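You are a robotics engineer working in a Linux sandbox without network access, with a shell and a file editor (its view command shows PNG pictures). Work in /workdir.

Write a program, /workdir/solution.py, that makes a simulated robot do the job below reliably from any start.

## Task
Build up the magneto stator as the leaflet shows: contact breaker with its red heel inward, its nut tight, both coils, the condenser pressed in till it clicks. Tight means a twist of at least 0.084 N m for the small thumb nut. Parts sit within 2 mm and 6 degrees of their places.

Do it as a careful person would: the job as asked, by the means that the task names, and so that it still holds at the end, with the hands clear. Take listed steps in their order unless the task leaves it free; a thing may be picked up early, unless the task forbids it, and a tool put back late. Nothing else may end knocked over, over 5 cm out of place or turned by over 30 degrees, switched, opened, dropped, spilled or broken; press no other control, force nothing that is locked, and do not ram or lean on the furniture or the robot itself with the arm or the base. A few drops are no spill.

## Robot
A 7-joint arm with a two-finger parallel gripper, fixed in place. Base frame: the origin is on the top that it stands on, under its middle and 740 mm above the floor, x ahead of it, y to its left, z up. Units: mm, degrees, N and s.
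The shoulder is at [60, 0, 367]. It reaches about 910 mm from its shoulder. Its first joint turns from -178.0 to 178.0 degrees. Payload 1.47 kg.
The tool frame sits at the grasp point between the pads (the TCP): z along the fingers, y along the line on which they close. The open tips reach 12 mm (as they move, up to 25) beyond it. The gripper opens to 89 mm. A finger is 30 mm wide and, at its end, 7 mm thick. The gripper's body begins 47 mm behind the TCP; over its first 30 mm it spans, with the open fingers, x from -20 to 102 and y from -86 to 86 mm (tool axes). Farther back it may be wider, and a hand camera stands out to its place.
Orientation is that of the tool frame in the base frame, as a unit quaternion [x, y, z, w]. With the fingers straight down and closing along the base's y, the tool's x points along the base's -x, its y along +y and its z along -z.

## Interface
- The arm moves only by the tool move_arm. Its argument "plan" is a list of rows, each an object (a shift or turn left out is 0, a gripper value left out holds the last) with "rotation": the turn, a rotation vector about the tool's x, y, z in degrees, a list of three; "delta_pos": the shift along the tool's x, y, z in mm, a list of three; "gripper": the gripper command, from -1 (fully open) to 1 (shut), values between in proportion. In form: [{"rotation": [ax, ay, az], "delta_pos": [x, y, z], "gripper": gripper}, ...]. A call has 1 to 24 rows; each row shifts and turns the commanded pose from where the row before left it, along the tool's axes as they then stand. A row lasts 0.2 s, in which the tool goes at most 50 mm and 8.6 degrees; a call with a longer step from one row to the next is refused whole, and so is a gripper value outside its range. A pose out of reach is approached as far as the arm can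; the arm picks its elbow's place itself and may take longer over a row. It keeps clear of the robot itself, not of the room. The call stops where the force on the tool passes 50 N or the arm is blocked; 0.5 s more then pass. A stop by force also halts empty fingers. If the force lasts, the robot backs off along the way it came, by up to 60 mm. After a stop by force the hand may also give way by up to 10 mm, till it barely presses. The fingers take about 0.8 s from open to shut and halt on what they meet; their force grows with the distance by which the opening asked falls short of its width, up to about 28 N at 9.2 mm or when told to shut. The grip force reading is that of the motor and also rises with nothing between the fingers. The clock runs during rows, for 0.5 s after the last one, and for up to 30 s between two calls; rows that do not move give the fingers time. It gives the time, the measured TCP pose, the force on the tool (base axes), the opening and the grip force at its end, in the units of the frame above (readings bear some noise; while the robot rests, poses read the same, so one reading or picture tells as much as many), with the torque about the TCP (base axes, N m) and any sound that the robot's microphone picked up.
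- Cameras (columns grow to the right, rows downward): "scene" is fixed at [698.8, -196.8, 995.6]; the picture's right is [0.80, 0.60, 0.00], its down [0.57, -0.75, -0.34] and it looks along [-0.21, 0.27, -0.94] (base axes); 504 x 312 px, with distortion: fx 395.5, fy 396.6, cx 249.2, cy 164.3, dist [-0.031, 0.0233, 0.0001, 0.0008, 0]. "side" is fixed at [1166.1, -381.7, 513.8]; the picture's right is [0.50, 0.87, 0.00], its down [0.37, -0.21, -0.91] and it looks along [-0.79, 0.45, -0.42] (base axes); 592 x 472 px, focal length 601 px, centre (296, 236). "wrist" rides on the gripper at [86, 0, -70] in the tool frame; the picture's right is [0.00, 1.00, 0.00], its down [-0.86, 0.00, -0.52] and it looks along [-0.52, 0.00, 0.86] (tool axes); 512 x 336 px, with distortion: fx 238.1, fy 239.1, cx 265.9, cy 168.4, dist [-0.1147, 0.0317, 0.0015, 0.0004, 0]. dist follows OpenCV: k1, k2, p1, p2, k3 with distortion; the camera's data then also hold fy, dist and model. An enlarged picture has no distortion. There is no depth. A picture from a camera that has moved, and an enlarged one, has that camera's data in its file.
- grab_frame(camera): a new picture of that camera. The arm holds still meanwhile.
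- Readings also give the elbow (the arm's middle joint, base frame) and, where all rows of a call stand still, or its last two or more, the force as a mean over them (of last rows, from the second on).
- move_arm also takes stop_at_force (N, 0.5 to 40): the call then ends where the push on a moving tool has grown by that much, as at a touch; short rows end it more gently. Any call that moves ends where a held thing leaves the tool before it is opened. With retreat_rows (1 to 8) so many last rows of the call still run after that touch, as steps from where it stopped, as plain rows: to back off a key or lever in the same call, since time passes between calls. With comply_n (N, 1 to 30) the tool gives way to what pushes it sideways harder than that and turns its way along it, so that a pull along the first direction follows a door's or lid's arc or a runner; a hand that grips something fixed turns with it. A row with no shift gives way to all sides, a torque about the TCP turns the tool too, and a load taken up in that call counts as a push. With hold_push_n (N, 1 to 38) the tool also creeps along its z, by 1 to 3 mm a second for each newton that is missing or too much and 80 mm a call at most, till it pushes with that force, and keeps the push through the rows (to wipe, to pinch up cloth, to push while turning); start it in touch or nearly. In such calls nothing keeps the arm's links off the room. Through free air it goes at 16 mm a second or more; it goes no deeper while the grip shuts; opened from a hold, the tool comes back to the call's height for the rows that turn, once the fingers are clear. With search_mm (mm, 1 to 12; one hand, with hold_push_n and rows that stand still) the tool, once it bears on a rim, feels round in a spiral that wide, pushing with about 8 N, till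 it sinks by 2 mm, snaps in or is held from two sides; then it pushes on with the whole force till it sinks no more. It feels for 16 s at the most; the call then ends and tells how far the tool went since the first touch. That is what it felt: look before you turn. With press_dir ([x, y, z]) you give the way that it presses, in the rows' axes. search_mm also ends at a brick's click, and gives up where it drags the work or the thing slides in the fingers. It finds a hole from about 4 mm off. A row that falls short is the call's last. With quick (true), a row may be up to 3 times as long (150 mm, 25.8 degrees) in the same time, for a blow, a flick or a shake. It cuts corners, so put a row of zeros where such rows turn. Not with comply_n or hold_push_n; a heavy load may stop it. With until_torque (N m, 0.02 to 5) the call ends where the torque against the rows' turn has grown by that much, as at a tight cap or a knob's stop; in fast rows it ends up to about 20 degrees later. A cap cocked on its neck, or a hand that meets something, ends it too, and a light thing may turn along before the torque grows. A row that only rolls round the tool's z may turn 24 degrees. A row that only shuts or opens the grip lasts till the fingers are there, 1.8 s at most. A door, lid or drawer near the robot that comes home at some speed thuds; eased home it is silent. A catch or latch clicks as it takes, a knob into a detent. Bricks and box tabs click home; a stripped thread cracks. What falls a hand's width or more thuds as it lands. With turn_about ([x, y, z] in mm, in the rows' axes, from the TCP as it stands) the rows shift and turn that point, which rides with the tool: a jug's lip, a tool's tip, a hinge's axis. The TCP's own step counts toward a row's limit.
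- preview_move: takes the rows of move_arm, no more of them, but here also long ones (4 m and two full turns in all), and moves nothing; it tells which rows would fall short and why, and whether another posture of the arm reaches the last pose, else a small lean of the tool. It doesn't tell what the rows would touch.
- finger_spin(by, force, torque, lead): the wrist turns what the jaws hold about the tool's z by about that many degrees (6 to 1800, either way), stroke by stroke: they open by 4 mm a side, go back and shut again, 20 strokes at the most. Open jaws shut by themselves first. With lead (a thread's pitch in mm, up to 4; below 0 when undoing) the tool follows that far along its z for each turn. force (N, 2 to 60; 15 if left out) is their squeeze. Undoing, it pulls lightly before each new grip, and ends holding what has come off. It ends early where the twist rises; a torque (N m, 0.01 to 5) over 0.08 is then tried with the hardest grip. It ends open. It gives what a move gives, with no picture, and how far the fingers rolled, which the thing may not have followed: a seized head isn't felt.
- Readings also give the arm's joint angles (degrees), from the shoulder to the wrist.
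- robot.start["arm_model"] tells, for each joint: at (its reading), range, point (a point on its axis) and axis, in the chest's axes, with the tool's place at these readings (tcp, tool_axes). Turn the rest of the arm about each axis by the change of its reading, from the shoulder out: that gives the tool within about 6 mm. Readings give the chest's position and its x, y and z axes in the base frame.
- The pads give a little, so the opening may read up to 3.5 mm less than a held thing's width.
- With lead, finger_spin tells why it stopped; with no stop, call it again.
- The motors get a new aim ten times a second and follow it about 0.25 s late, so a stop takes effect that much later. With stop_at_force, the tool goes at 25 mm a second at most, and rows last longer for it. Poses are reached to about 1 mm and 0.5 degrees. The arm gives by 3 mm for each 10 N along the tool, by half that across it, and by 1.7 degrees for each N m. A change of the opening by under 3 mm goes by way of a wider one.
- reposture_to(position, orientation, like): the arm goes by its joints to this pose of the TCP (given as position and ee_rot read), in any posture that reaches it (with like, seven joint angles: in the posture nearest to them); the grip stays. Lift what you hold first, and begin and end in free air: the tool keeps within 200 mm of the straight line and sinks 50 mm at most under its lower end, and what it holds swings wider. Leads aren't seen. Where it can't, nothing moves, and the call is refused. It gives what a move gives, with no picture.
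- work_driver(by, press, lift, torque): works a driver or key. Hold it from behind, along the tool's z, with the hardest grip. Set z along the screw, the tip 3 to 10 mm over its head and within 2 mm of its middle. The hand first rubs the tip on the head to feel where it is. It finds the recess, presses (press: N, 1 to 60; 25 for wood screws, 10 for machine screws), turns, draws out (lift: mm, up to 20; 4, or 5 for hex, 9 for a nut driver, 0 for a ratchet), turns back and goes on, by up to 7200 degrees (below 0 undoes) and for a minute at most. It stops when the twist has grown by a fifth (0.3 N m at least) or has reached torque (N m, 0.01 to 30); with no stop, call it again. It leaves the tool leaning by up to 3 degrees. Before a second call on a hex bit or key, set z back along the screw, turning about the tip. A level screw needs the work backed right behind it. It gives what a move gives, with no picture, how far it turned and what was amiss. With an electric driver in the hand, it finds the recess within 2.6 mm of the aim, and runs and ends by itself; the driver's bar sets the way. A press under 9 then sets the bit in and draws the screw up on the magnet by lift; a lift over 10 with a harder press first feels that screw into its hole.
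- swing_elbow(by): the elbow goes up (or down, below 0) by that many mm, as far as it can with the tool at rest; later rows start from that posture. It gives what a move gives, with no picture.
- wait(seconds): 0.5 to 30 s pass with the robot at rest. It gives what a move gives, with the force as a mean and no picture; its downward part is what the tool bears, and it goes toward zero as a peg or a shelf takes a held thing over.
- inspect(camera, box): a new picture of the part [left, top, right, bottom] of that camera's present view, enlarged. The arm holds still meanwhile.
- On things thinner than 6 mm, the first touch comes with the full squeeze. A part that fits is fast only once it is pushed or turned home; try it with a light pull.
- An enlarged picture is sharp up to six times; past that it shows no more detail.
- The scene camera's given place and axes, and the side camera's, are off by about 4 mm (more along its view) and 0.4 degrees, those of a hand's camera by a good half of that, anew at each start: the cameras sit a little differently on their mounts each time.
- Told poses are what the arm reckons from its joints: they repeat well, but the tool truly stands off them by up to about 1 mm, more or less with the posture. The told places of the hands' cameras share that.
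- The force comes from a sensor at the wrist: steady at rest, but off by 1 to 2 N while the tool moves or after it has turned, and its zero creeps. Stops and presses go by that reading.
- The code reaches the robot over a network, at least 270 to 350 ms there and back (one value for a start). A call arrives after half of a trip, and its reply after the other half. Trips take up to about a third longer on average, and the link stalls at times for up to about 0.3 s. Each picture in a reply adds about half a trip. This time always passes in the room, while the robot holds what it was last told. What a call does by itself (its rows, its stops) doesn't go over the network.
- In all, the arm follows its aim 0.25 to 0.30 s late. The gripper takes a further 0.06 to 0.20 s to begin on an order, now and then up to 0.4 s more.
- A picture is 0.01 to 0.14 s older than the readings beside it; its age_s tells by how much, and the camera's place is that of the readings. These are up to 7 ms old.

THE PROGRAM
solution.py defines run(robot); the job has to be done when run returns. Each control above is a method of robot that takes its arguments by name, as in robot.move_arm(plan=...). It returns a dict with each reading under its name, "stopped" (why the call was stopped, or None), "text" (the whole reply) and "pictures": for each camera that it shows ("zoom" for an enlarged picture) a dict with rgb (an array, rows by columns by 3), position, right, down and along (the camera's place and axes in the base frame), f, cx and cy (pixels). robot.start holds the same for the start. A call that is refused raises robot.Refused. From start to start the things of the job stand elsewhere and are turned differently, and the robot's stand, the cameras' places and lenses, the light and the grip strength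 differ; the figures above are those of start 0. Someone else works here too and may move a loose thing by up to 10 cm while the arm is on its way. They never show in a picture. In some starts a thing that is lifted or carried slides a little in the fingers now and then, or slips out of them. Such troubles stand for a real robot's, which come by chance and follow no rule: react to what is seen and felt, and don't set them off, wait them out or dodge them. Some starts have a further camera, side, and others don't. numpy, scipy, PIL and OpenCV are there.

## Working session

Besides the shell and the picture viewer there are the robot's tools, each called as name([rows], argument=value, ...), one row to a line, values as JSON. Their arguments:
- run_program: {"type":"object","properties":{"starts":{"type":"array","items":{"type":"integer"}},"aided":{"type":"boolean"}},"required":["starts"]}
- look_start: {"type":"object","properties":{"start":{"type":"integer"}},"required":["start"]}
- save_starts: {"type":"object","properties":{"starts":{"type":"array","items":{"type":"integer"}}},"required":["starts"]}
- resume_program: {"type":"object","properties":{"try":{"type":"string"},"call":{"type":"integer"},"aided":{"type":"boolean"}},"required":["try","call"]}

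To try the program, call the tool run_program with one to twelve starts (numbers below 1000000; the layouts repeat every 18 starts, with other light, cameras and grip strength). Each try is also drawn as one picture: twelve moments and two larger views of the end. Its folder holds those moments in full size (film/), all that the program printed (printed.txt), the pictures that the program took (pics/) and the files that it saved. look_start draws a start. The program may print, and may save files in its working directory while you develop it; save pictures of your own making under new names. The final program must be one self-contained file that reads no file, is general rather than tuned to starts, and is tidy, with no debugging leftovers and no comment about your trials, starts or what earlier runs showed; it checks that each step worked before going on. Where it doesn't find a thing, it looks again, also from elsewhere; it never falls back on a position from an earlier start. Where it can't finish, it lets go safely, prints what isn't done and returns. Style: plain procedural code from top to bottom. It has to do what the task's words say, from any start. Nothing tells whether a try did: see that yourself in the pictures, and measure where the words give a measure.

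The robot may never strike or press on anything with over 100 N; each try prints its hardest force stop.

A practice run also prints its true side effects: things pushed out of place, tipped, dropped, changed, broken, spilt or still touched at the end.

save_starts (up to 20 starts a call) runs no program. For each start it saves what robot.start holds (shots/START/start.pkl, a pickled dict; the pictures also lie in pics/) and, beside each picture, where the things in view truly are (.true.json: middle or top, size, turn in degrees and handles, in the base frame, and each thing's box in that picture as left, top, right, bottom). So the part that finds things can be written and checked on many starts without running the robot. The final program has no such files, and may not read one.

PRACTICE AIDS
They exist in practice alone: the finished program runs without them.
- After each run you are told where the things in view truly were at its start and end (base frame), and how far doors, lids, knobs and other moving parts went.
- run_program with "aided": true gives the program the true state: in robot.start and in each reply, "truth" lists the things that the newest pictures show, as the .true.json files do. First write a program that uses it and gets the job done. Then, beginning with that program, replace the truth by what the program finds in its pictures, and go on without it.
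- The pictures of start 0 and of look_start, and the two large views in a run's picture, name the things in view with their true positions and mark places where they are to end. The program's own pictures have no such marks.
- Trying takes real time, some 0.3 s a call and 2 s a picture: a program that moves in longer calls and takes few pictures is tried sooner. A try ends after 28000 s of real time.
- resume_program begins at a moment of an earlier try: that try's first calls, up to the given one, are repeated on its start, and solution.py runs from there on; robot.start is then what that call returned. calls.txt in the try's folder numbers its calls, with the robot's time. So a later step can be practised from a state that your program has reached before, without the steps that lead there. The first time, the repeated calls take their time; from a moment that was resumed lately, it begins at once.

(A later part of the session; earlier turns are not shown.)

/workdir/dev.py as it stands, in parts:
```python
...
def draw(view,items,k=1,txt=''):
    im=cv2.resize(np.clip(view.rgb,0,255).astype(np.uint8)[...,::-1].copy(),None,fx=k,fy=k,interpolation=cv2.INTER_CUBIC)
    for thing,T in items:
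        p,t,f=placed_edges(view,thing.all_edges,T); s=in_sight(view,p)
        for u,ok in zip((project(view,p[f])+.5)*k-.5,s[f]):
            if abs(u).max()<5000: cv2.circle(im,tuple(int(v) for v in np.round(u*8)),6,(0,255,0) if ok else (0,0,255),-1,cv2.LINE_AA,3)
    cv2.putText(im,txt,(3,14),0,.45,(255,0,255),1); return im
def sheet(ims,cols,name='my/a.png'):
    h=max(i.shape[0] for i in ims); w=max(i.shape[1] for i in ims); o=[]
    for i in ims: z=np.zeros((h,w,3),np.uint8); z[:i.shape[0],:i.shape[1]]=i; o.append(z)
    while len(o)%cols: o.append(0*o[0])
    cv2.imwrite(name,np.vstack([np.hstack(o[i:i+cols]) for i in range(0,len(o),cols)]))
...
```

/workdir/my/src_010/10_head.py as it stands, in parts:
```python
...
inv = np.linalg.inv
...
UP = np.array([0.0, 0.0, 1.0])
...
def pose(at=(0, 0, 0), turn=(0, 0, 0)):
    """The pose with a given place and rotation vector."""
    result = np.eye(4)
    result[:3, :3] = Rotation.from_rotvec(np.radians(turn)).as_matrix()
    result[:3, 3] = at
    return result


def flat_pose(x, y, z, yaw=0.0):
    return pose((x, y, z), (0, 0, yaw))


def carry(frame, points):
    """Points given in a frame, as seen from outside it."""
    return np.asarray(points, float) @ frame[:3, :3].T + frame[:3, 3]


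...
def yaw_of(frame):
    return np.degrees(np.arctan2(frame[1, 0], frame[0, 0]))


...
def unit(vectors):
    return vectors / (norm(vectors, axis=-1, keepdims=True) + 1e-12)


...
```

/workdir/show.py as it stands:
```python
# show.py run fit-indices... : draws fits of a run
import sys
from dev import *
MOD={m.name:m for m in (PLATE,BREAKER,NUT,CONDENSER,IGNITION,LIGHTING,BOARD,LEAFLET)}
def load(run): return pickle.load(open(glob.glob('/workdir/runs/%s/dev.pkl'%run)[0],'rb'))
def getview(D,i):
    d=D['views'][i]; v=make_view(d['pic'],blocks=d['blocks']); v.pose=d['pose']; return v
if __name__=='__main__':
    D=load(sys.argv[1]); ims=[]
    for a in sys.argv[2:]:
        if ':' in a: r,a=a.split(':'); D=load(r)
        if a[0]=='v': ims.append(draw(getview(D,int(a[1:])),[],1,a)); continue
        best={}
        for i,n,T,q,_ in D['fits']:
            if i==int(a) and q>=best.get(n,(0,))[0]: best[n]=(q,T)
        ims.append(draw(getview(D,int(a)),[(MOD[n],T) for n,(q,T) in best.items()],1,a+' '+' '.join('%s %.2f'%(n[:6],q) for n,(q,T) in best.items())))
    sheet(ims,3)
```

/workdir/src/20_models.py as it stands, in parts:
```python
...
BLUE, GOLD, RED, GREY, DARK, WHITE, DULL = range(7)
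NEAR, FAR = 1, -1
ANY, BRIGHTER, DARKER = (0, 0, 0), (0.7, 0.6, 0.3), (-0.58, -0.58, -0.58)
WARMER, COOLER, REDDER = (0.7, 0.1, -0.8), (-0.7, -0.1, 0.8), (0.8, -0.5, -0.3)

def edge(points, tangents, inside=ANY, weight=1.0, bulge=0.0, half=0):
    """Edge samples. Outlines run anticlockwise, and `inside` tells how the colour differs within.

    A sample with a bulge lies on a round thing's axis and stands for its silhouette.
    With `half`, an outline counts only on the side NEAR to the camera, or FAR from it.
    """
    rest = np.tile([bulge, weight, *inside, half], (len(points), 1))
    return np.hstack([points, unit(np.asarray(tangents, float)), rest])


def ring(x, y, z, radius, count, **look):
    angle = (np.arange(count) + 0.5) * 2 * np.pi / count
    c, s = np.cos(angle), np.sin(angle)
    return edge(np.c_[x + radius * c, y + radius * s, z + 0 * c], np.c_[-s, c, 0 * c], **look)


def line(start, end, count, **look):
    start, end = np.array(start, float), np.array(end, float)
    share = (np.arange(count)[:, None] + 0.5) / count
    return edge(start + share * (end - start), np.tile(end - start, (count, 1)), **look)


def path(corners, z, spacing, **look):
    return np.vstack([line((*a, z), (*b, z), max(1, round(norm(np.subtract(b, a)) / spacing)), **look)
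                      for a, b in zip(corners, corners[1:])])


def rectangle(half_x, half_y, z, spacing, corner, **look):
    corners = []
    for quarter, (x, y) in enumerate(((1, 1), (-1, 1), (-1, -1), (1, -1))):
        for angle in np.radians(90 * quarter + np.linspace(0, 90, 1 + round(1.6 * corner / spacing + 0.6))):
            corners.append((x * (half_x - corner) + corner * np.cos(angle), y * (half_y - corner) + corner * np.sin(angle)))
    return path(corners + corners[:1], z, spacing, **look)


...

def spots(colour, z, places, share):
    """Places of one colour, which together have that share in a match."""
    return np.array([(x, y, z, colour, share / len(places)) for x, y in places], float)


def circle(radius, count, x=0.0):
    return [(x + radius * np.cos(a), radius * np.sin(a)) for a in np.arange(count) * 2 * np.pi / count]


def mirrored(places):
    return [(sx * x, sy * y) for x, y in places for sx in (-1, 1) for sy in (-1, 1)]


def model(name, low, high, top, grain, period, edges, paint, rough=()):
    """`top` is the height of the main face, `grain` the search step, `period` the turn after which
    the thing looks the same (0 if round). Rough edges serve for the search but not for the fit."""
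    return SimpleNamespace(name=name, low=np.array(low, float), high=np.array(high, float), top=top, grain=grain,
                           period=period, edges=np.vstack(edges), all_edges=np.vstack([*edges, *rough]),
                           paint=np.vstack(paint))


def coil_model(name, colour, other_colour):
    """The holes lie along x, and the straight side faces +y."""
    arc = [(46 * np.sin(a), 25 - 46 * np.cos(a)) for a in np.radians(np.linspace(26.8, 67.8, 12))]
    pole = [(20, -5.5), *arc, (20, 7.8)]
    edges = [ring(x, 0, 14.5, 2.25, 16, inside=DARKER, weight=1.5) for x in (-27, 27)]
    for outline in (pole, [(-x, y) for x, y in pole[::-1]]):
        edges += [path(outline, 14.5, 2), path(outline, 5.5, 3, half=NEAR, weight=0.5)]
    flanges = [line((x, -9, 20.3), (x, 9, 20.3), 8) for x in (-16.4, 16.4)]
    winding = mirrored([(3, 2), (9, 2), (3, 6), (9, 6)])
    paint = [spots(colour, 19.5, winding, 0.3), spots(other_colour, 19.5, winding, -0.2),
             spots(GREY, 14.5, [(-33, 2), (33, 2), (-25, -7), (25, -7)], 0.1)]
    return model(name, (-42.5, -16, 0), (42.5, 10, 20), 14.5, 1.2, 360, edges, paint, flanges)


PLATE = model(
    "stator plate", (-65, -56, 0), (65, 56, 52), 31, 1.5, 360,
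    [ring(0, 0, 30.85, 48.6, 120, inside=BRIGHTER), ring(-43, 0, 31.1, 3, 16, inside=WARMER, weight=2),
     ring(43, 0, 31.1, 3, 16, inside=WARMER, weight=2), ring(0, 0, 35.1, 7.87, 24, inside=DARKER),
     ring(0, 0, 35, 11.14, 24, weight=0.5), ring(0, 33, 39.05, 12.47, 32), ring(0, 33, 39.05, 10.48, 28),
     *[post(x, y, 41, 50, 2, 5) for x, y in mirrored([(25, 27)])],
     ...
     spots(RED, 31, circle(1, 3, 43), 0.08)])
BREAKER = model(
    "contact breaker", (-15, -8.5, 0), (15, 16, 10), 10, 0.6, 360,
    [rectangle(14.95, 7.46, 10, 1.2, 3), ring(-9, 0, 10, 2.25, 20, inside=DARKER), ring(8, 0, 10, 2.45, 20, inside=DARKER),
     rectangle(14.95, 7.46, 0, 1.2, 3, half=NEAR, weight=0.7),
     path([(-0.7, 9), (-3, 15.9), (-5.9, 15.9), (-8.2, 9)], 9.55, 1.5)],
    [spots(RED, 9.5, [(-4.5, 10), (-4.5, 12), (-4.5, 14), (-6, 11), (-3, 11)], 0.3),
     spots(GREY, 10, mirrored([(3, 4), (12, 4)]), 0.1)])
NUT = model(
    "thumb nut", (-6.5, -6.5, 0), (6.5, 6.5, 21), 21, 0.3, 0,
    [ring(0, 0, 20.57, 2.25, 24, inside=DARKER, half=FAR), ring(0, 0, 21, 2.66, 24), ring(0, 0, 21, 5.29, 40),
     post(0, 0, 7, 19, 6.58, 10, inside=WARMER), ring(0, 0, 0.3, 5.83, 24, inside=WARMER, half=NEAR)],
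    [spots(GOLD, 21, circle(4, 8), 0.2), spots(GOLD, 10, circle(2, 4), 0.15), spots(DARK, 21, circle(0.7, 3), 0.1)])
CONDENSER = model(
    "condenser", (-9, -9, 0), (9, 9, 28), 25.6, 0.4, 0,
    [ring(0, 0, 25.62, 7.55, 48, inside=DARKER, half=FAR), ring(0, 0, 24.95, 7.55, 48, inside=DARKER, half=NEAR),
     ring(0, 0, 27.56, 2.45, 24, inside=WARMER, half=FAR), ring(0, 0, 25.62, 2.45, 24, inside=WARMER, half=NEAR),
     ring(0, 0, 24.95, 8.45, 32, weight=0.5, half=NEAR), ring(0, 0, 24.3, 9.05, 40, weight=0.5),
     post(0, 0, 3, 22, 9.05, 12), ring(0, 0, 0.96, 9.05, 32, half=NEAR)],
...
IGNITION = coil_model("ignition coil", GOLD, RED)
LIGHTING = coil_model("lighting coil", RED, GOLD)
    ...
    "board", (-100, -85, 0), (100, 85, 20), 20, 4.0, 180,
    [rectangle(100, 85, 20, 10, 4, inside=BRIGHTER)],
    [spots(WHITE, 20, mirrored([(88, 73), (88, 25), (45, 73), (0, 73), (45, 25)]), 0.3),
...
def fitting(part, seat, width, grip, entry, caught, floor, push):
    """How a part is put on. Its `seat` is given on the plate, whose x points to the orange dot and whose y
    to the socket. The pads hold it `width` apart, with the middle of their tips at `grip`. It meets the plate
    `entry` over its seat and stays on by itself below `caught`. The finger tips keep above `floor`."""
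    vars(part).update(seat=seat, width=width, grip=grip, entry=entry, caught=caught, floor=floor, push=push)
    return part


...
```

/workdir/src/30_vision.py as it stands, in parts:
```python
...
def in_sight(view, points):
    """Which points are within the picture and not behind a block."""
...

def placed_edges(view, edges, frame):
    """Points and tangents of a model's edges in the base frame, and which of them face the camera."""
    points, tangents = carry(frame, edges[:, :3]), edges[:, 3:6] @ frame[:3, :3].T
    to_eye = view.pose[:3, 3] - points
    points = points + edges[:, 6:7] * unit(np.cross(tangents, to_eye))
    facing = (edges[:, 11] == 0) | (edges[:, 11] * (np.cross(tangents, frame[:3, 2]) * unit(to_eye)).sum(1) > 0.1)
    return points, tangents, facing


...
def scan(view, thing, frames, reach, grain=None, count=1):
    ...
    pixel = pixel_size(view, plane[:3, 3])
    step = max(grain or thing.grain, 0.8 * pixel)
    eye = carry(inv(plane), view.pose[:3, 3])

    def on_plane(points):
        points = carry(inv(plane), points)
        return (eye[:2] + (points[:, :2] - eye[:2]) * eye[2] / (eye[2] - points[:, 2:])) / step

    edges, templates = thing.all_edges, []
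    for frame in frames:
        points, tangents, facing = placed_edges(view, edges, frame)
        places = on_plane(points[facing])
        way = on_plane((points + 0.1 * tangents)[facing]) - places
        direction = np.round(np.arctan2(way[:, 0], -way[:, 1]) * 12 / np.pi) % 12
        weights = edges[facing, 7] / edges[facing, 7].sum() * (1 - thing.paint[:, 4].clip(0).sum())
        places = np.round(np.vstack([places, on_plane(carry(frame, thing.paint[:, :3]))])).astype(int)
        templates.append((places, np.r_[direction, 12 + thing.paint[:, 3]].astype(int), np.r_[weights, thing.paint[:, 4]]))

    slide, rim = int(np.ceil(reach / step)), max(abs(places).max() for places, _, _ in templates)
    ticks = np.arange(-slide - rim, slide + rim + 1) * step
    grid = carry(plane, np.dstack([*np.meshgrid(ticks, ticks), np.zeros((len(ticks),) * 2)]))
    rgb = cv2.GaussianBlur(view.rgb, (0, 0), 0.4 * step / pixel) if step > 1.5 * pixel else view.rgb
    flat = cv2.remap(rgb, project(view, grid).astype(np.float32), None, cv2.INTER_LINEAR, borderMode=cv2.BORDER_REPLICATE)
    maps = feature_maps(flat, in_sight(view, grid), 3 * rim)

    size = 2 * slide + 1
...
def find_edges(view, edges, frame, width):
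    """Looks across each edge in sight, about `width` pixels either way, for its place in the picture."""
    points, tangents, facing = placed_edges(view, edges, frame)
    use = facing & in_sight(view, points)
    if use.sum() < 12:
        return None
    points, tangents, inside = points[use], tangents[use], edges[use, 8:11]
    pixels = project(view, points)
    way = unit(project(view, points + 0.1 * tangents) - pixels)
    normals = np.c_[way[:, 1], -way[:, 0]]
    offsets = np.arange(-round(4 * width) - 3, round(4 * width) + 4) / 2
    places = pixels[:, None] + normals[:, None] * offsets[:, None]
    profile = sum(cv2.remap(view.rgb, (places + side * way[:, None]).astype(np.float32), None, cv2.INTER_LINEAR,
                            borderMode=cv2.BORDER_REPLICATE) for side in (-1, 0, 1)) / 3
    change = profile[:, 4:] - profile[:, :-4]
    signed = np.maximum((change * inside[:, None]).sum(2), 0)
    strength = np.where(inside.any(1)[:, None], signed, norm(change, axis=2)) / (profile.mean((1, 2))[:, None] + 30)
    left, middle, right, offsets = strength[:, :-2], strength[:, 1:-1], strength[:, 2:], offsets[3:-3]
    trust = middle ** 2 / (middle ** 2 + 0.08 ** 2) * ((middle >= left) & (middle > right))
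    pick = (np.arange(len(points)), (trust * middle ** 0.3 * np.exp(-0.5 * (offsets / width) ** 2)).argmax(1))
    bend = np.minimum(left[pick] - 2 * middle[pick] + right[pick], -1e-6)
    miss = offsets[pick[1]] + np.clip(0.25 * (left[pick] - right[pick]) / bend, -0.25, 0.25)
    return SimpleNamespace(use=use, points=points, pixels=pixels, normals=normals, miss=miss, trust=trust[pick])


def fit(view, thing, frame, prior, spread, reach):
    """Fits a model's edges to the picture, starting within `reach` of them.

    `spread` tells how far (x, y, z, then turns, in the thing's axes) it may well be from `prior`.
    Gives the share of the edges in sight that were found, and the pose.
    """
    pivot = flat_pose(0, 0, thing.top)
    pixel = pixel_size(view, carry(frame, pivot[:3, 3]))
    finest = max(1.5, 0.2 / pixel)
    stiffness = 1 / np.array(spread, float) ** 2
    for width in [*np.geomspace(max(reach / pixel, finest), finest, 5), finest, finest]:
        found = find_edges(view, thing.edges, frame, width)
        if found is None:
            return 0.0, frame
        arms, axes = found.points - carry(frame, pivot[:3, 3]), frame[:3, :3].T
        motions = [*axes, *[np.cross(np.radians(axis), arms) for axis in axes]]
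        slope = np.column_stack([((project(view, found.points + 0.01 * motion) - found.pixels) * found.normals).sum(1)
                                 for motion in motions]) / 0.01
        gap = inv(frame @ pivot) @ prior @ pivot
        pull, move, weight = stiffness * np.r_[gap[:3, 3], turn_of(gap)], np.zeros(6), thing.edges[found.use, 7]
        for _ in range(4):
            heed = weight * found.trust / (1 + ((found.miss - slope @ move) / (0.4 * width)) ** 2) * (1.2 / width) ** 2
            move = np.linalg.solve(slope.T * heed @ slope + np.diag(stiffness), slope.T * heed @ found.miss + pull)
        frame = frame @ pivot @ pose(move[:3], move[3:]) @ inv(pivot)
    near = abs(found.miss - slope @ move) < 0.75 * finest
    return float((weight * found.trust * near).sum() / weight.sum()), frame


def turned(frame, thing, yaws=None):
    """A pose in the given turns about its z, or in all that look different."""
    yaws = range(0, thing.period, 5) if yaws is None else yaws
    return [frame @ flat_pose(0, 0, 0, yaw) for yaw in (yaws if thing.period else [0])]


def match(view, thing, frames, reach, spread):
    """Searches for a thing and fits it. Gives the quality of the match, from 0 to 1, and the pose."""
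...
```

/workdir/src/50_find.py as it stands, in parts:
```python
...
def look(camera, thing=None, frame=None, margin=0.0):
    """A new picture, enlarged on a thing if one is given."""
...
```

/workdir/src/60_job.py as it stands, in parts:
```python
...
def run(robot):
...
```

View /workdir/my/b.png

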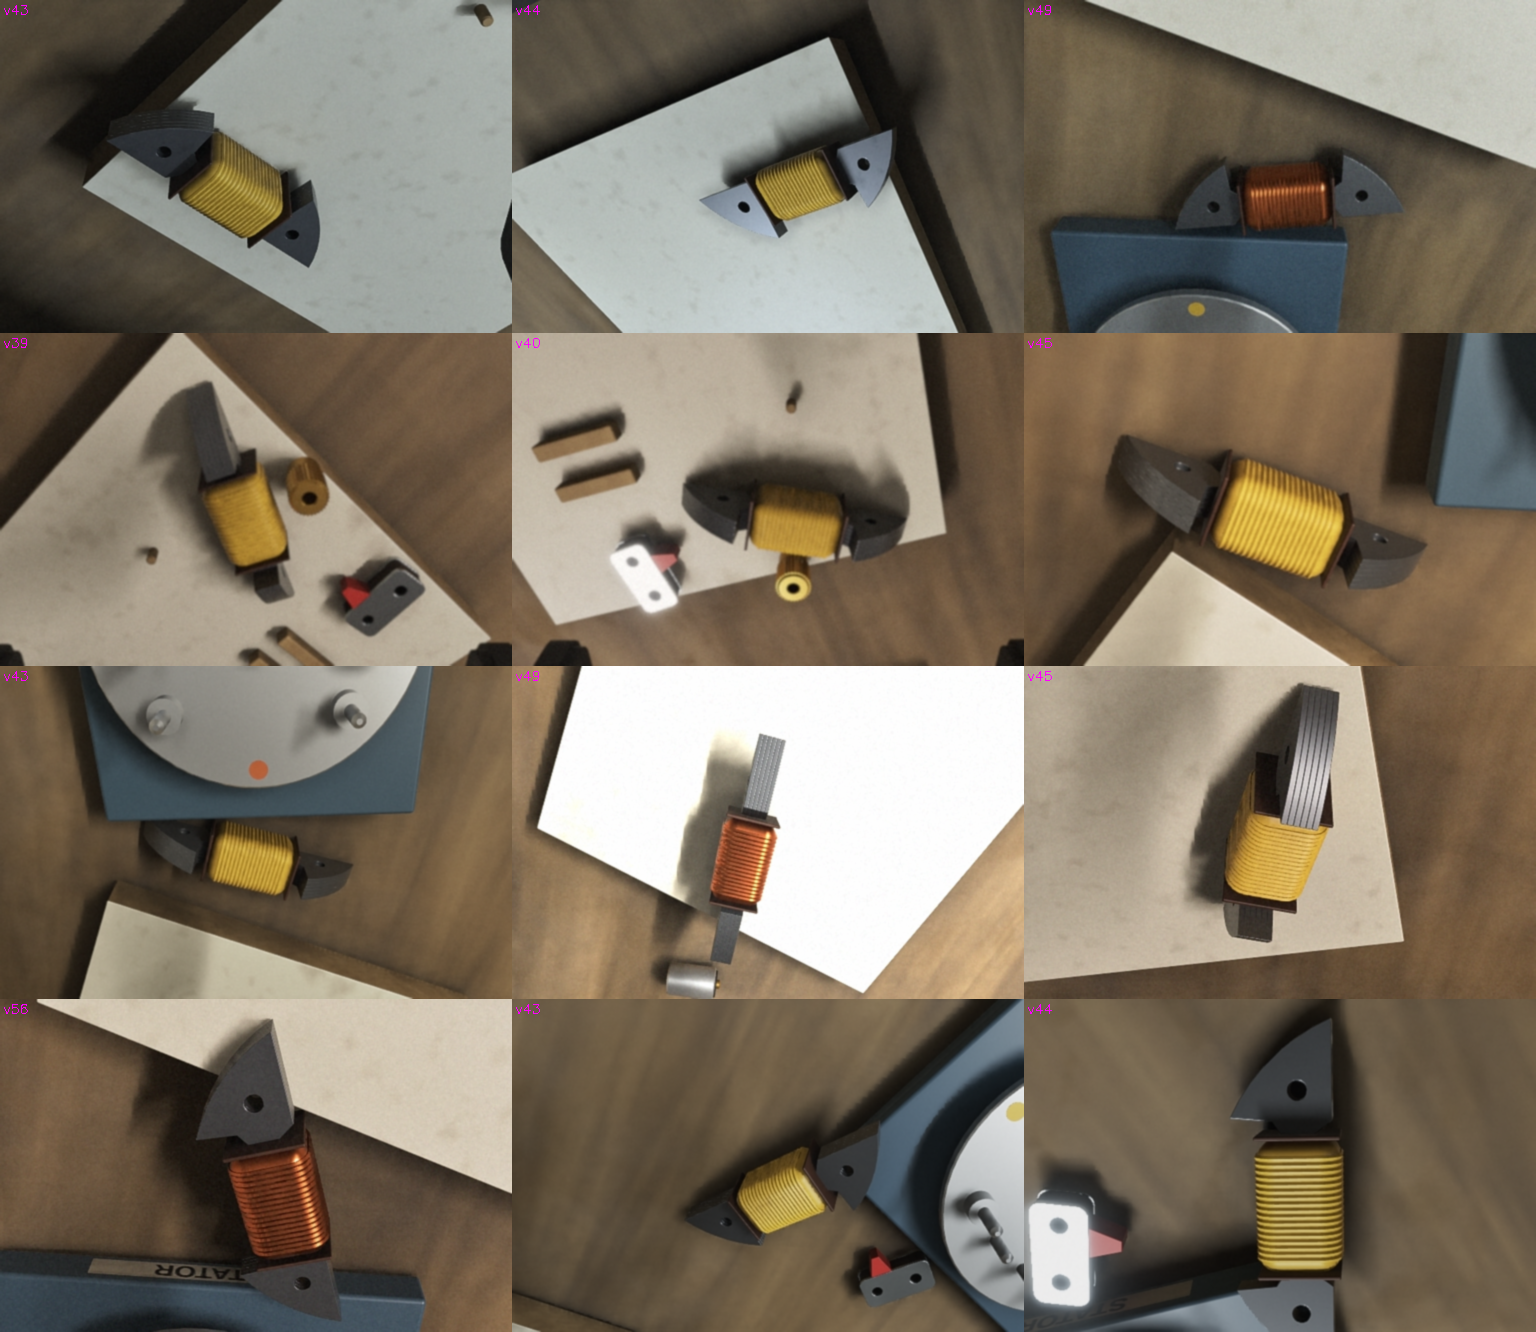

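```bash
cd /workdir; cp -r src my/src_020; python3 - <<'E'
s=open('src/20_models.py').read()
s=s.replace('''def edge(points, tangents, inside=ANY, weight=1.0, bulge=0.0, half=0):
    """Edge samples. Outlines run anticlockwise, and `inside` tells how the colour differs within.

    A sample with a bulge lies on a round thing's axis and stands for its silhouette.
    With `half`, an outline counts only on the side NEAR to the camera, or FAR from it.
    """
    rest = np.tile([bulge, weight, *inside, half], (len(points), 1))
    return np.hstack([points, unit(np.asarray(tangents, float)), rest])
''','''def edge(points, tangents, inside=ANY, weight=1.0, bulge=0.0, half=0, face=0):
    """Edge samples. Outlines run anticlockwise, and `inside` tells how the colour differs within.

    A sample with a bulge lies on a round thing's axis and stands for its silhouette.
    With `half`, an outline counts only on the side NEAR to the camera, or FAR from it.
    With `face`, it lies on the end that looks along x (1) or against it (-1), and counts only from there.
    """
    tangents = unit(np.asarray(tangents, float))
    looks = np.tile([bulge, weight, *inside], (len(points), 1))
    return np.hstack([points, tangents, looks, half * np.cross(tangents, UP) + (face, 0, 0)])
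''')
s=s.replace('''def spots(colour, z, places, share):
    """Places of one colour, which together have that share in a match."""
    return np.array([(x, y, z, colour, share / len(places)) for x, y in places], float)
''','''def barrel(start, end, z, radius, **look):
    """The two flanks of a round piece that lies along x."""
    return np.vstack([line((a, 0, z), (b, 0, z), round(end - start), bulge=radius, **look)
                      for a, b in ((start, end), (end, start))])


def hoop(x, y, z, radius, count, span=360, **look):
    """An upright ring round a line along x, or the `span` of it at the top."""
    angle = np.radians(span) * ((np.arange(count) + 0.5) / count - 0.5) * (look.get("face") or 1)
    c, s = np.cos(angle), np.sin(angle)
    return edge(np.c_[x + 0 * c, y - radius * s, z + radius * c], np.c_[0 * c, -c, -s] * (look.get("face") or 1), **look)


def spots(colour, z, places, share, face=0):
    """Places of one colour, which together have that share in a match."""
    return np.array([(x, y, z, colour, share / len(places), face, 0, 0) for x, y in places], float)
''')
s=s.replace('''    return SimpleNamespace(name=name, low=np.array(low, float), high=np.array(high, float), top=top, grain=grain,
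                           period=period, edges=np.vstack(edges), all_edges=np.vstack([*edges, *rough]),
                           paint=np.vstack(paint))


def coil_model(name, colour, other_colour):
    """The holes lie along x, and the straight side faces +y."""
    arc = [(46 * np.sin(a), 25 - 46 * np.cos(a)) for a in np.radians(np.linspace(26.8, 67.8, 12))]
    pole = [(20, -5.5), *arc, (20, 7.8)]
    edges = [ring(x, 0, 14.5, 2.25, 16, inside=DARKER, weight=1.5) for x in (-27, 27)]
    for outline in (pole, [(-x, y) for x, y in pole[::-1]]):
''','''    return SimpleNamespace(name=name, low=np.array(low, float), high=np.array(high, float), top=top, grain=grain,
                           period=period, edges=np.vstack(edges), all_edges=np.vstack([*edges, *rough]),
                           paint=np.vstack(paint))


def breaker_model(side):
    """The heel points along y. It lies towards -x with the right side up (1), and towards +x upside down (-1)."""
    heel = [(side * x, y) for x, y in ((-0.7, 9), (-3, 15.9), (-5.9, 15.9), (-8.2, 9))]
    return model(
        "contact breaker", (-15, -8.5, 0), (15, 16, 10), 10, 0.6, 360,
        [rectangle(14.95, 7.46, 10, 1.2, 3), rectangle(14.95, 7.46, 0, 1.2, 3, half=NEAR, weight=0.7), path(heel, 9.55, 1.5),
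         ring(-9 * side, 0, 10, 2.25, 20, inside=DARKER), ring(8 * side, 0, 10, 2.45, 20, inside=DARKER)],
        [spots(RED, 9.5, [(side * x, y) for x, y in ((-4.5, 10), (-4.5, 12), (-4.5, 14), (-6, 11), (-3, 11))], 0.3),
         spots(GREY, 10, mirrored([(3, 4), (12, 4)]), 0.1)])


POLE = [(20, -5.5), *[(46 * np.sin(a), 25 - 46 * np.cos(a)) for a in np.radians(np.linspace(26.8, 67.8, 12))], (20, 7.8)]


def coil_model(name, colour, other_colour):
    """The holes lie along x, and the straight side faces +y. Top and bottom are alike."""
    edges = [ring(x, 0, 14.5, 2.25, 16, inside=DARKER, weight=1.5) for x in (-27, 27)]
    for outline in (POLE, [(-x, y) for x, y in POLE[::-1]]):
''')
a=s.index('BREAKER = model('); b=s.index('NUT = model(')
s=s[:a]+'BREAKER = breaker_model(1)\n'+s[b:]
s=s.replace("[rectangle(100, 85, 20, 10, 4, inside=BRIGHTER)]","[rectangle(100, 85, 20, 6, 4, inside=BRIGHTER)]")
s+='''

def fallen(part, rest, width, grip, lean, turn):
    """Notes another way that a part may lie, and how it is righted: the pads hold it `width` apart across its y,
    with the middle of their tips at `grip` and the hand leaning towards +x. Then +x is turned up by `turn`."""
    part.rests.append(rest)
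    vars(rest).update(width=width, grip=grip, lean=lean, turn=turn)


def coil_on_edge(coil, colour, other_colour, up):
    """A coil that stands on its straight side (1) or on the tips of its poles (-1)."""
    middle = 13 - 3 * up
    rim = [(length, middle - up * y) for length, y in (POLE[1:-1] if up > 0 else POLE[-2:])]
    edges = [line((x, end * a[0], a[1]), (x, end * b[0], b[1]), max(1, round(abs(b[0] - a[0]) / 2)))
             for a, b in zip(rim, rim[1:]) for x, end in mirrored([(4.5, 1)])]
    edges += [line((-4.5, end * y, z), (4.5, end * y, z), 6) for y, z in (rim[0], rim[-1]) for end in (-1, 1)]
    edges += [line((-10, y, middle + 10), (10, y, middle + 10), 10) for y in (-16.4, 16.4)]
    edges += [line((x, -14 * np.sign(x), middle + 5.5), (x, 14 * np.sign(x), middle + 5.5), 14, bulge=4, inside=WARMER)
              for x in (-5.5, 5.5)]
    edges += [hoop(4.5 * face, y, middle, 2.25, 8, inside=DARKER, face=face) for face, y in mirrored([(1, 27)])]
    winding = mirrored([(2, 3), (2, 9), (6, 3), (6, 9)])
    paint = [spots(colour, middle + 9.5, winding, 0.3), spots(other_colour, middle + 9.5, winding, -0.2),
             spots(GREY, 22, mirrored([(2, 27)]), 0.1)]
    return model(coil.name, (-10, -42.5, 0), (10, 42.5, 26), 20, 1.2, 180, edges, paint)


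fallen(NUT, model(
    NUT.name, (-10.5, -6.5, 0), (10.5, 6.5, 13), 10, 0.35, 360,
    [barrel(-10, -4, 6.5, 5.83, weight=2), barrel(-3, 9, 6.5, 6.55), hoop(-10.2, 0, 6.5, 5.83, 12, 130),
     hoop(-3.7, 0, 6.5, 6.3, 12, 130), hoop(9.5, 0, 6.5, 6.5, 12, 130), hoop(10.5, 0, 6.5, 2.5, 10, face=1),
     hoop(-10.5, 0, 6.5, 2.5, 10, face=-1)],
    [spots(GOLD, 12, mirrored([(2, 2.5), (7, 2.5)]), 0.3)],
    [line((-2, y, 12.3), (8, y, 12.3), 6) for y in (-3, -1, 1, 3)]), 13, (-3, 0, 0), lean=58, turn=86)
fallen(CONDENSER, model(
    CONDENSER.name, (-13, -9, 0), (15, 9, 18), 14, 0.45, 360,
    [barrel(-11, 11, 9, 9.05), hoop(-12, 0, 9, 9, 16, 130), hoop(11.6, 0, 9, 9, 16, 130),
     hoop(-12.8, 0, 9, 8.4, 20, face=-1), hoop(12.4, 0, 9, 7.6, 20, inside=DARKER, face=1)],
    [spots(GREY, 17, mirrored([(3, 3), (9, 3)]), 0.15), spots(GOLD, 9, circle(0.7, 3, 14.5), 0.15, face=1),
     spots(DARK, 9, [(12.6, -5), (12.6, 5)], 0.1, face=1), spots(GREY, 9, [(-13, -5), (-13, 0), (-13, 5)], 0.05, face=-1)]),
    18, (-4, 0, 0), lean=58, turn=86)
fallen(BREAKER, breaker_model(-1), 24, (-5, 4, 0), lean=58, turn=88)
fallen(BREAKER, model(
    BREAKER.name, (-5, -8.5, 0), (5, 16, 30), 28, 0.6, 360,
    [*[line((x, -5, 30), (x, 5, 30), 8) for x in (-5, 5)], *[line((-5, y, 29), (5, y, 29), 8) for y in (-6.8, 6.8)],
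     *[line((x, 8, 23.3), (x, 15.9, 21), 6) for x in (-4.5, 4.5)], line((-4.5, 15.9, 20.5), (4.5, 15.9, 20.5), 8),
     *[hoop(5 * face, 0, z, 2.3, 10, inside=DARKER, face=face) for face in (-1, 1) for z in (7, 24)],
     *[line((5 * face, y, 3), (5 * face, y, 27), 10, face=face) for face, y in mirrored([(1, 7.46)])]],
    [spots(RED, 22, [(x, y) for x in (-2.5, 0, 2.5) for y in (12, 14.5)], 0.3)]), 24, (0, 4, 14), lean=25, turn=55)
fallen(BREAKER, model(
    BREAKER.name, (-5, -15, 0), (5, 15, 24), 16, 0.6, 360,
    [*[line((x, -12, 16), (x, 12, 16), 18) for x in (-5, 5)], *[line((-5, y, 15), (5, y, 15), 8) for y in (-14.2, 14.2)],
     *[line((x, -4.5 + 3.7 * end, 17.5), (x, -4.5 + 1.5 * end, 24.3), 4) for x, end in mirrored([(4.5, 1)])],
     *[line((-4.5, y, 24.3), (4.5, y, 24.3), 6) for y in (-5.9, -3)],
     *[hoop(5 * face, y, 8.4, 2.3, 10, inside=DARKER, face=face) for face in (-1, 1) for y in (-9, 8)]],
    [spots(RED, 23, [(x, y) for x in (-2.5, 0, 2.5) for y in (-5.5, -3.5)], 0.3)]), 30, (3, 0, 0), lean=25, turn=55)
for side in (1, -1):
    fallen(IGNITION, coil_on_edge(IGNITION, GOLD, RED, side), 33.5, (20.7, 0, 0), lean=0, turn=62)
    fallen(LIGHTING, coil_on_edge(LIGHTING, RED, GOLD, side), 33.5, (20.7, 0, 0), lean=0, turn=62)

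'''
s=s.replace("caught=caught, floor=floor, push=push)\n    return part","caught=caught, floor=floor, push=push, rests=[part])\n    return part")
open('src/20_models.py','w').write(s)

s=open('src/30_vision.py').read()
s=s.replace('''def placed_edges(view, edges, frame):
    """Points and tangents of a model's edges in the base frame, and which of them face the camera."""
    points, tangents = carry(frame, edges[:, :3]), edges[:, 3:6] @ frame[:3, :3].T
    to_eye = view.pose[:3, 3] - points
    points = points + edges[:, 6:7] * unit(np.cross(tangents, to_eye))
    facing = (edges[:, 11] == 0) | (edges[:, 11] * (np.cross(tangents, frame[:3, 2]) * unit(to_eye)).sum(1) > 0.1)
    return points, tangents, facing
''','''def facing_camera(view, samples, frame):
    """Those of a model's edge samples or spots that face the camera."""
    to_eye = unit(carry(inv(frame), view.pose[:3, 3]) - samples[:, :3])
    return samples[~samples[:, -3:].any(1) | ((samples[:, -3:] * to_eye).sum(1) > 0.1)]


def placed_edges(view, edges, frame):
    """Points and tangents of a model's edges in the base frame."""
    points, tangents = carry(frame, edges[:, :3]), edges[:, 3:6] @ frame[:3, :3].T
    return points + edges[:, 6:7] * unit(np.cross(tangents, view.pose[:3, 3] - points)), tangents
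''')
s=s.replace('''    edges, templates = thing.all_edges, []
    for frame in frames:
        points, tangents, facing = placed_edges(view, edges, frame)
        places = on_plane(points[facing])
        way = on_plane((points + 0.1 * tangents)[facing]) - places
        direction = np.round(np.arctan2(way[:, 0], -way[:, 1]) * 12 / np.pi) % 12
        weights = edges[facing, 7] / edges[facing, 7].sum() * (1 - thing.paint[:, 4].clip(0).sum())
        places = np.round(np.vstack([places, on_plane(carry(frame, thing.paint[:, :3]))])).astype(int)
        templates.append((places, np.r_[direction, 12 + thing.paint[:, 3]].astype(int), np.r_[weights, thing.paint[:, 4]]))
''','''    templates = []
    for frame in frames:
        edges, paint = facing_camera(view, thing.all_edges, frame), facing_camera(view, thing.paint, frame)
        points, tangents = placed_edges(view, edges, frame)
        places = on_plane(points)
        way = on_plane(points + 0.1 * tangents) - places
        direction = np.round(np.arctan2(way[:, 0], -way[:, 1]) * 12 / np.pi) % 12
        weights = edges[:, 7] / edges[:, 7].sum() * (1 - paint[:, 4].clip(0).sum())
        places = np.round(np.vstack([places, on_plane(carry(frame, paint[:, :3]))])).astype(int)
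        templates.append((places, np.r_[direction, 12 + paint[:, 3]].astype(int), np.r_[weights, paint[:, 4]]))
''')
s=s.replace('''    points, tangents, facing = placed_edges(view, edges, frame)
    use = facing & in_sight(view, points)
    if use.sum() < 12:
        return None
    points, tangents, inside = points[use], tangents[use], edges[use, 8:11]
''','''    edges = facing_camera(view, edges, frame)
    points, tangents = placed_edges(view, edges, frame)
    use = in_sight(view, points)
    if use.sum() < 12:
        return None
    points, tangents, weight, inside = points[use], tangents[use], edges[use, 7], edges[use, 8:11]
''')
s=s.replace("return SimpleNamespace(use=use, points=points,","return SimpleNamespace(weight=weight, points=points,")
s=s.replace("np.zeros(6), thing.edges[found.use, 7]","np.zeros(6), found.weight")
open('src/30_vision.py','w').write(s)
s=open('dev.py').read()
s=s.replace("p,t,f=placed_edges(view,thing.all_edges,T); s=in_sight(view,p)","p,t=placed_edges(view,facing_camera(view,thing.all_edges,T),T); s=in_sight(view,p); f=slice(None)")
open('dev.py','w').write(s)
E
cat > t7.py <<'E'
# identify fallen parts in the close views of run 020
import sys,re
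from show import *
from multiprocessing import Pool
def cases():
    out=[]
    for f in sorted(glob.glob('runs/020_*/dev.txt')):
        for m in re.finditer(r'\[v(\d+)\] FELL (\w+ ?\w*?) (?:\(.*?\)|natural) (\(.*\))',open(f).read()):
            out.append((f.split('/')[1],int(m[1]),m[2],eval(m[3])))
    return out
def one(c):
    run,v,name,(cen,yaw,tilt,zz)=c; D=load(run); part=MOD[name]; res=[]
    for k in (1,2,3) if tilt>3 else (1,):
        view=getview(D,v+k); best=[]
        for ri,rest in enumerate(part.rests):
            f=[match(view,rest,turned(flat_pose(*cen[:2],l),rest),22,(20,20,4,0.5,0.5,20)) for l in (0,20,31)]
            best.append(max(f,key=lambda e:e[0]))
        ri=int(np.argmax([b[0] for b in best])); rest=part.rests[ri]; T=best[ri][1]
        mid=carry(T,(rest.low+rest.high)/2)
        res.append((k,ri,[round(b[0],2) for b in best],mid-cen,yaw_of(T),draw(view,[(rest,T)],1,'%s %d %d'%(run[4:],v+k,ri))))
    return c,res
if __name__=='__main__':
    C=[c for c in cases() if sys.argv[1] in c[2] and (c[3][2]>3 or len(sys.argv)>2)]; ims=[]
    for c,res in Pool(2).map(one,C):
        for r in res: print(c[0][4:],c[1]+r[0],'tilt',c[3][2],'rest',r[1],[float(x) for x in r[2]],r[3],round(r[4])); ims+=[r[5]]*(r[0]>1)
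    sheet(ims[:12],3)
E
time python3 t7.py condenser
```

```text
start1 29 tilt 90 rest 1 [0.25, 0.69] [-1.76 -2.47 -0.22] -154
start1 30 tilt 90 rest 1 [0.22, 0.68] [-2.14 -2.19 -0.57] -154
start1 31 tilt 90 rest 1 [0.25, 0.85] [-1.23 -1.88 -0.18] -154
start10 33 tilt 90 rest 1 [0.17, 0.7] [-0.83  0.93 -0.13] 72
start10 34 tilt 90 rest 1 [0.13, 0.72] [-2.09  0.75 -2.19] 72
start10 35 tilt 90 rest 1 [0.21, 0.62] [-0.39  0.81 -0.98] 72
start11 29 tilt 90 rest 1 [0.15, 0.72] [-2.41  1.61 -2.51] -102
start11 30 tilt 90 rest 1 [0.19, 0.66] [-1.02  0.58 -0.04] -102
start11 31 tilt 90 rest 1 [0.27, 0.66] [ 0.06  1.09 -0.97] -102
start3 30 tilt 90 rest 1 [0.15, 0.66] [-1.32 -0.23 -3.  ] -79
start3 31 tilt 90 rest 1 [0.21, 0.76] [-0.81 -0.59 -1.19] -79
start3 32 tilt 90 rest 1 [0.21, 0.74] [ 0.64 -0.29 -0.13] -79
start4 35 tilt 90 rest 1 [0.17, 0.64] [-0.65  0.97 -0.47] 180
start4 36 tilt 90 rest 1 [0.2, 0.75] [-0.73  1.08 -0.13] 180
start4 37 tilt 90 rest 1 [0.18, 0.56] [-4.39  8.39 21.71] 0
start6 33 tilt 90 rest 1 [0.2, 0.76] [-0.67 -1.21 -0.22] 45
start6 34 tilt 90 rest 1 [0.14, 0.75] [-2.68 -2.45 -0.6 ] -135
start6 35 tilt 90 rest 1 [0.22, 0.71] [-0.13 -1.26 -0.7 ] 45
start9 32 tilt 90 rest 1 [0.16, 0.67] [-2.11 -1.51 -1.02] 6
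start9 33 tilt 90 rest 1 [0.21, 0.7] [-0.94  0.22 -0.55] 5
start9 34 tilt 90 rest 1 [0.2, 0.52] [-0.88  9.    3.18] 4
real	0m11.106s
user	0m17.253s
sys	0m0.674s
```

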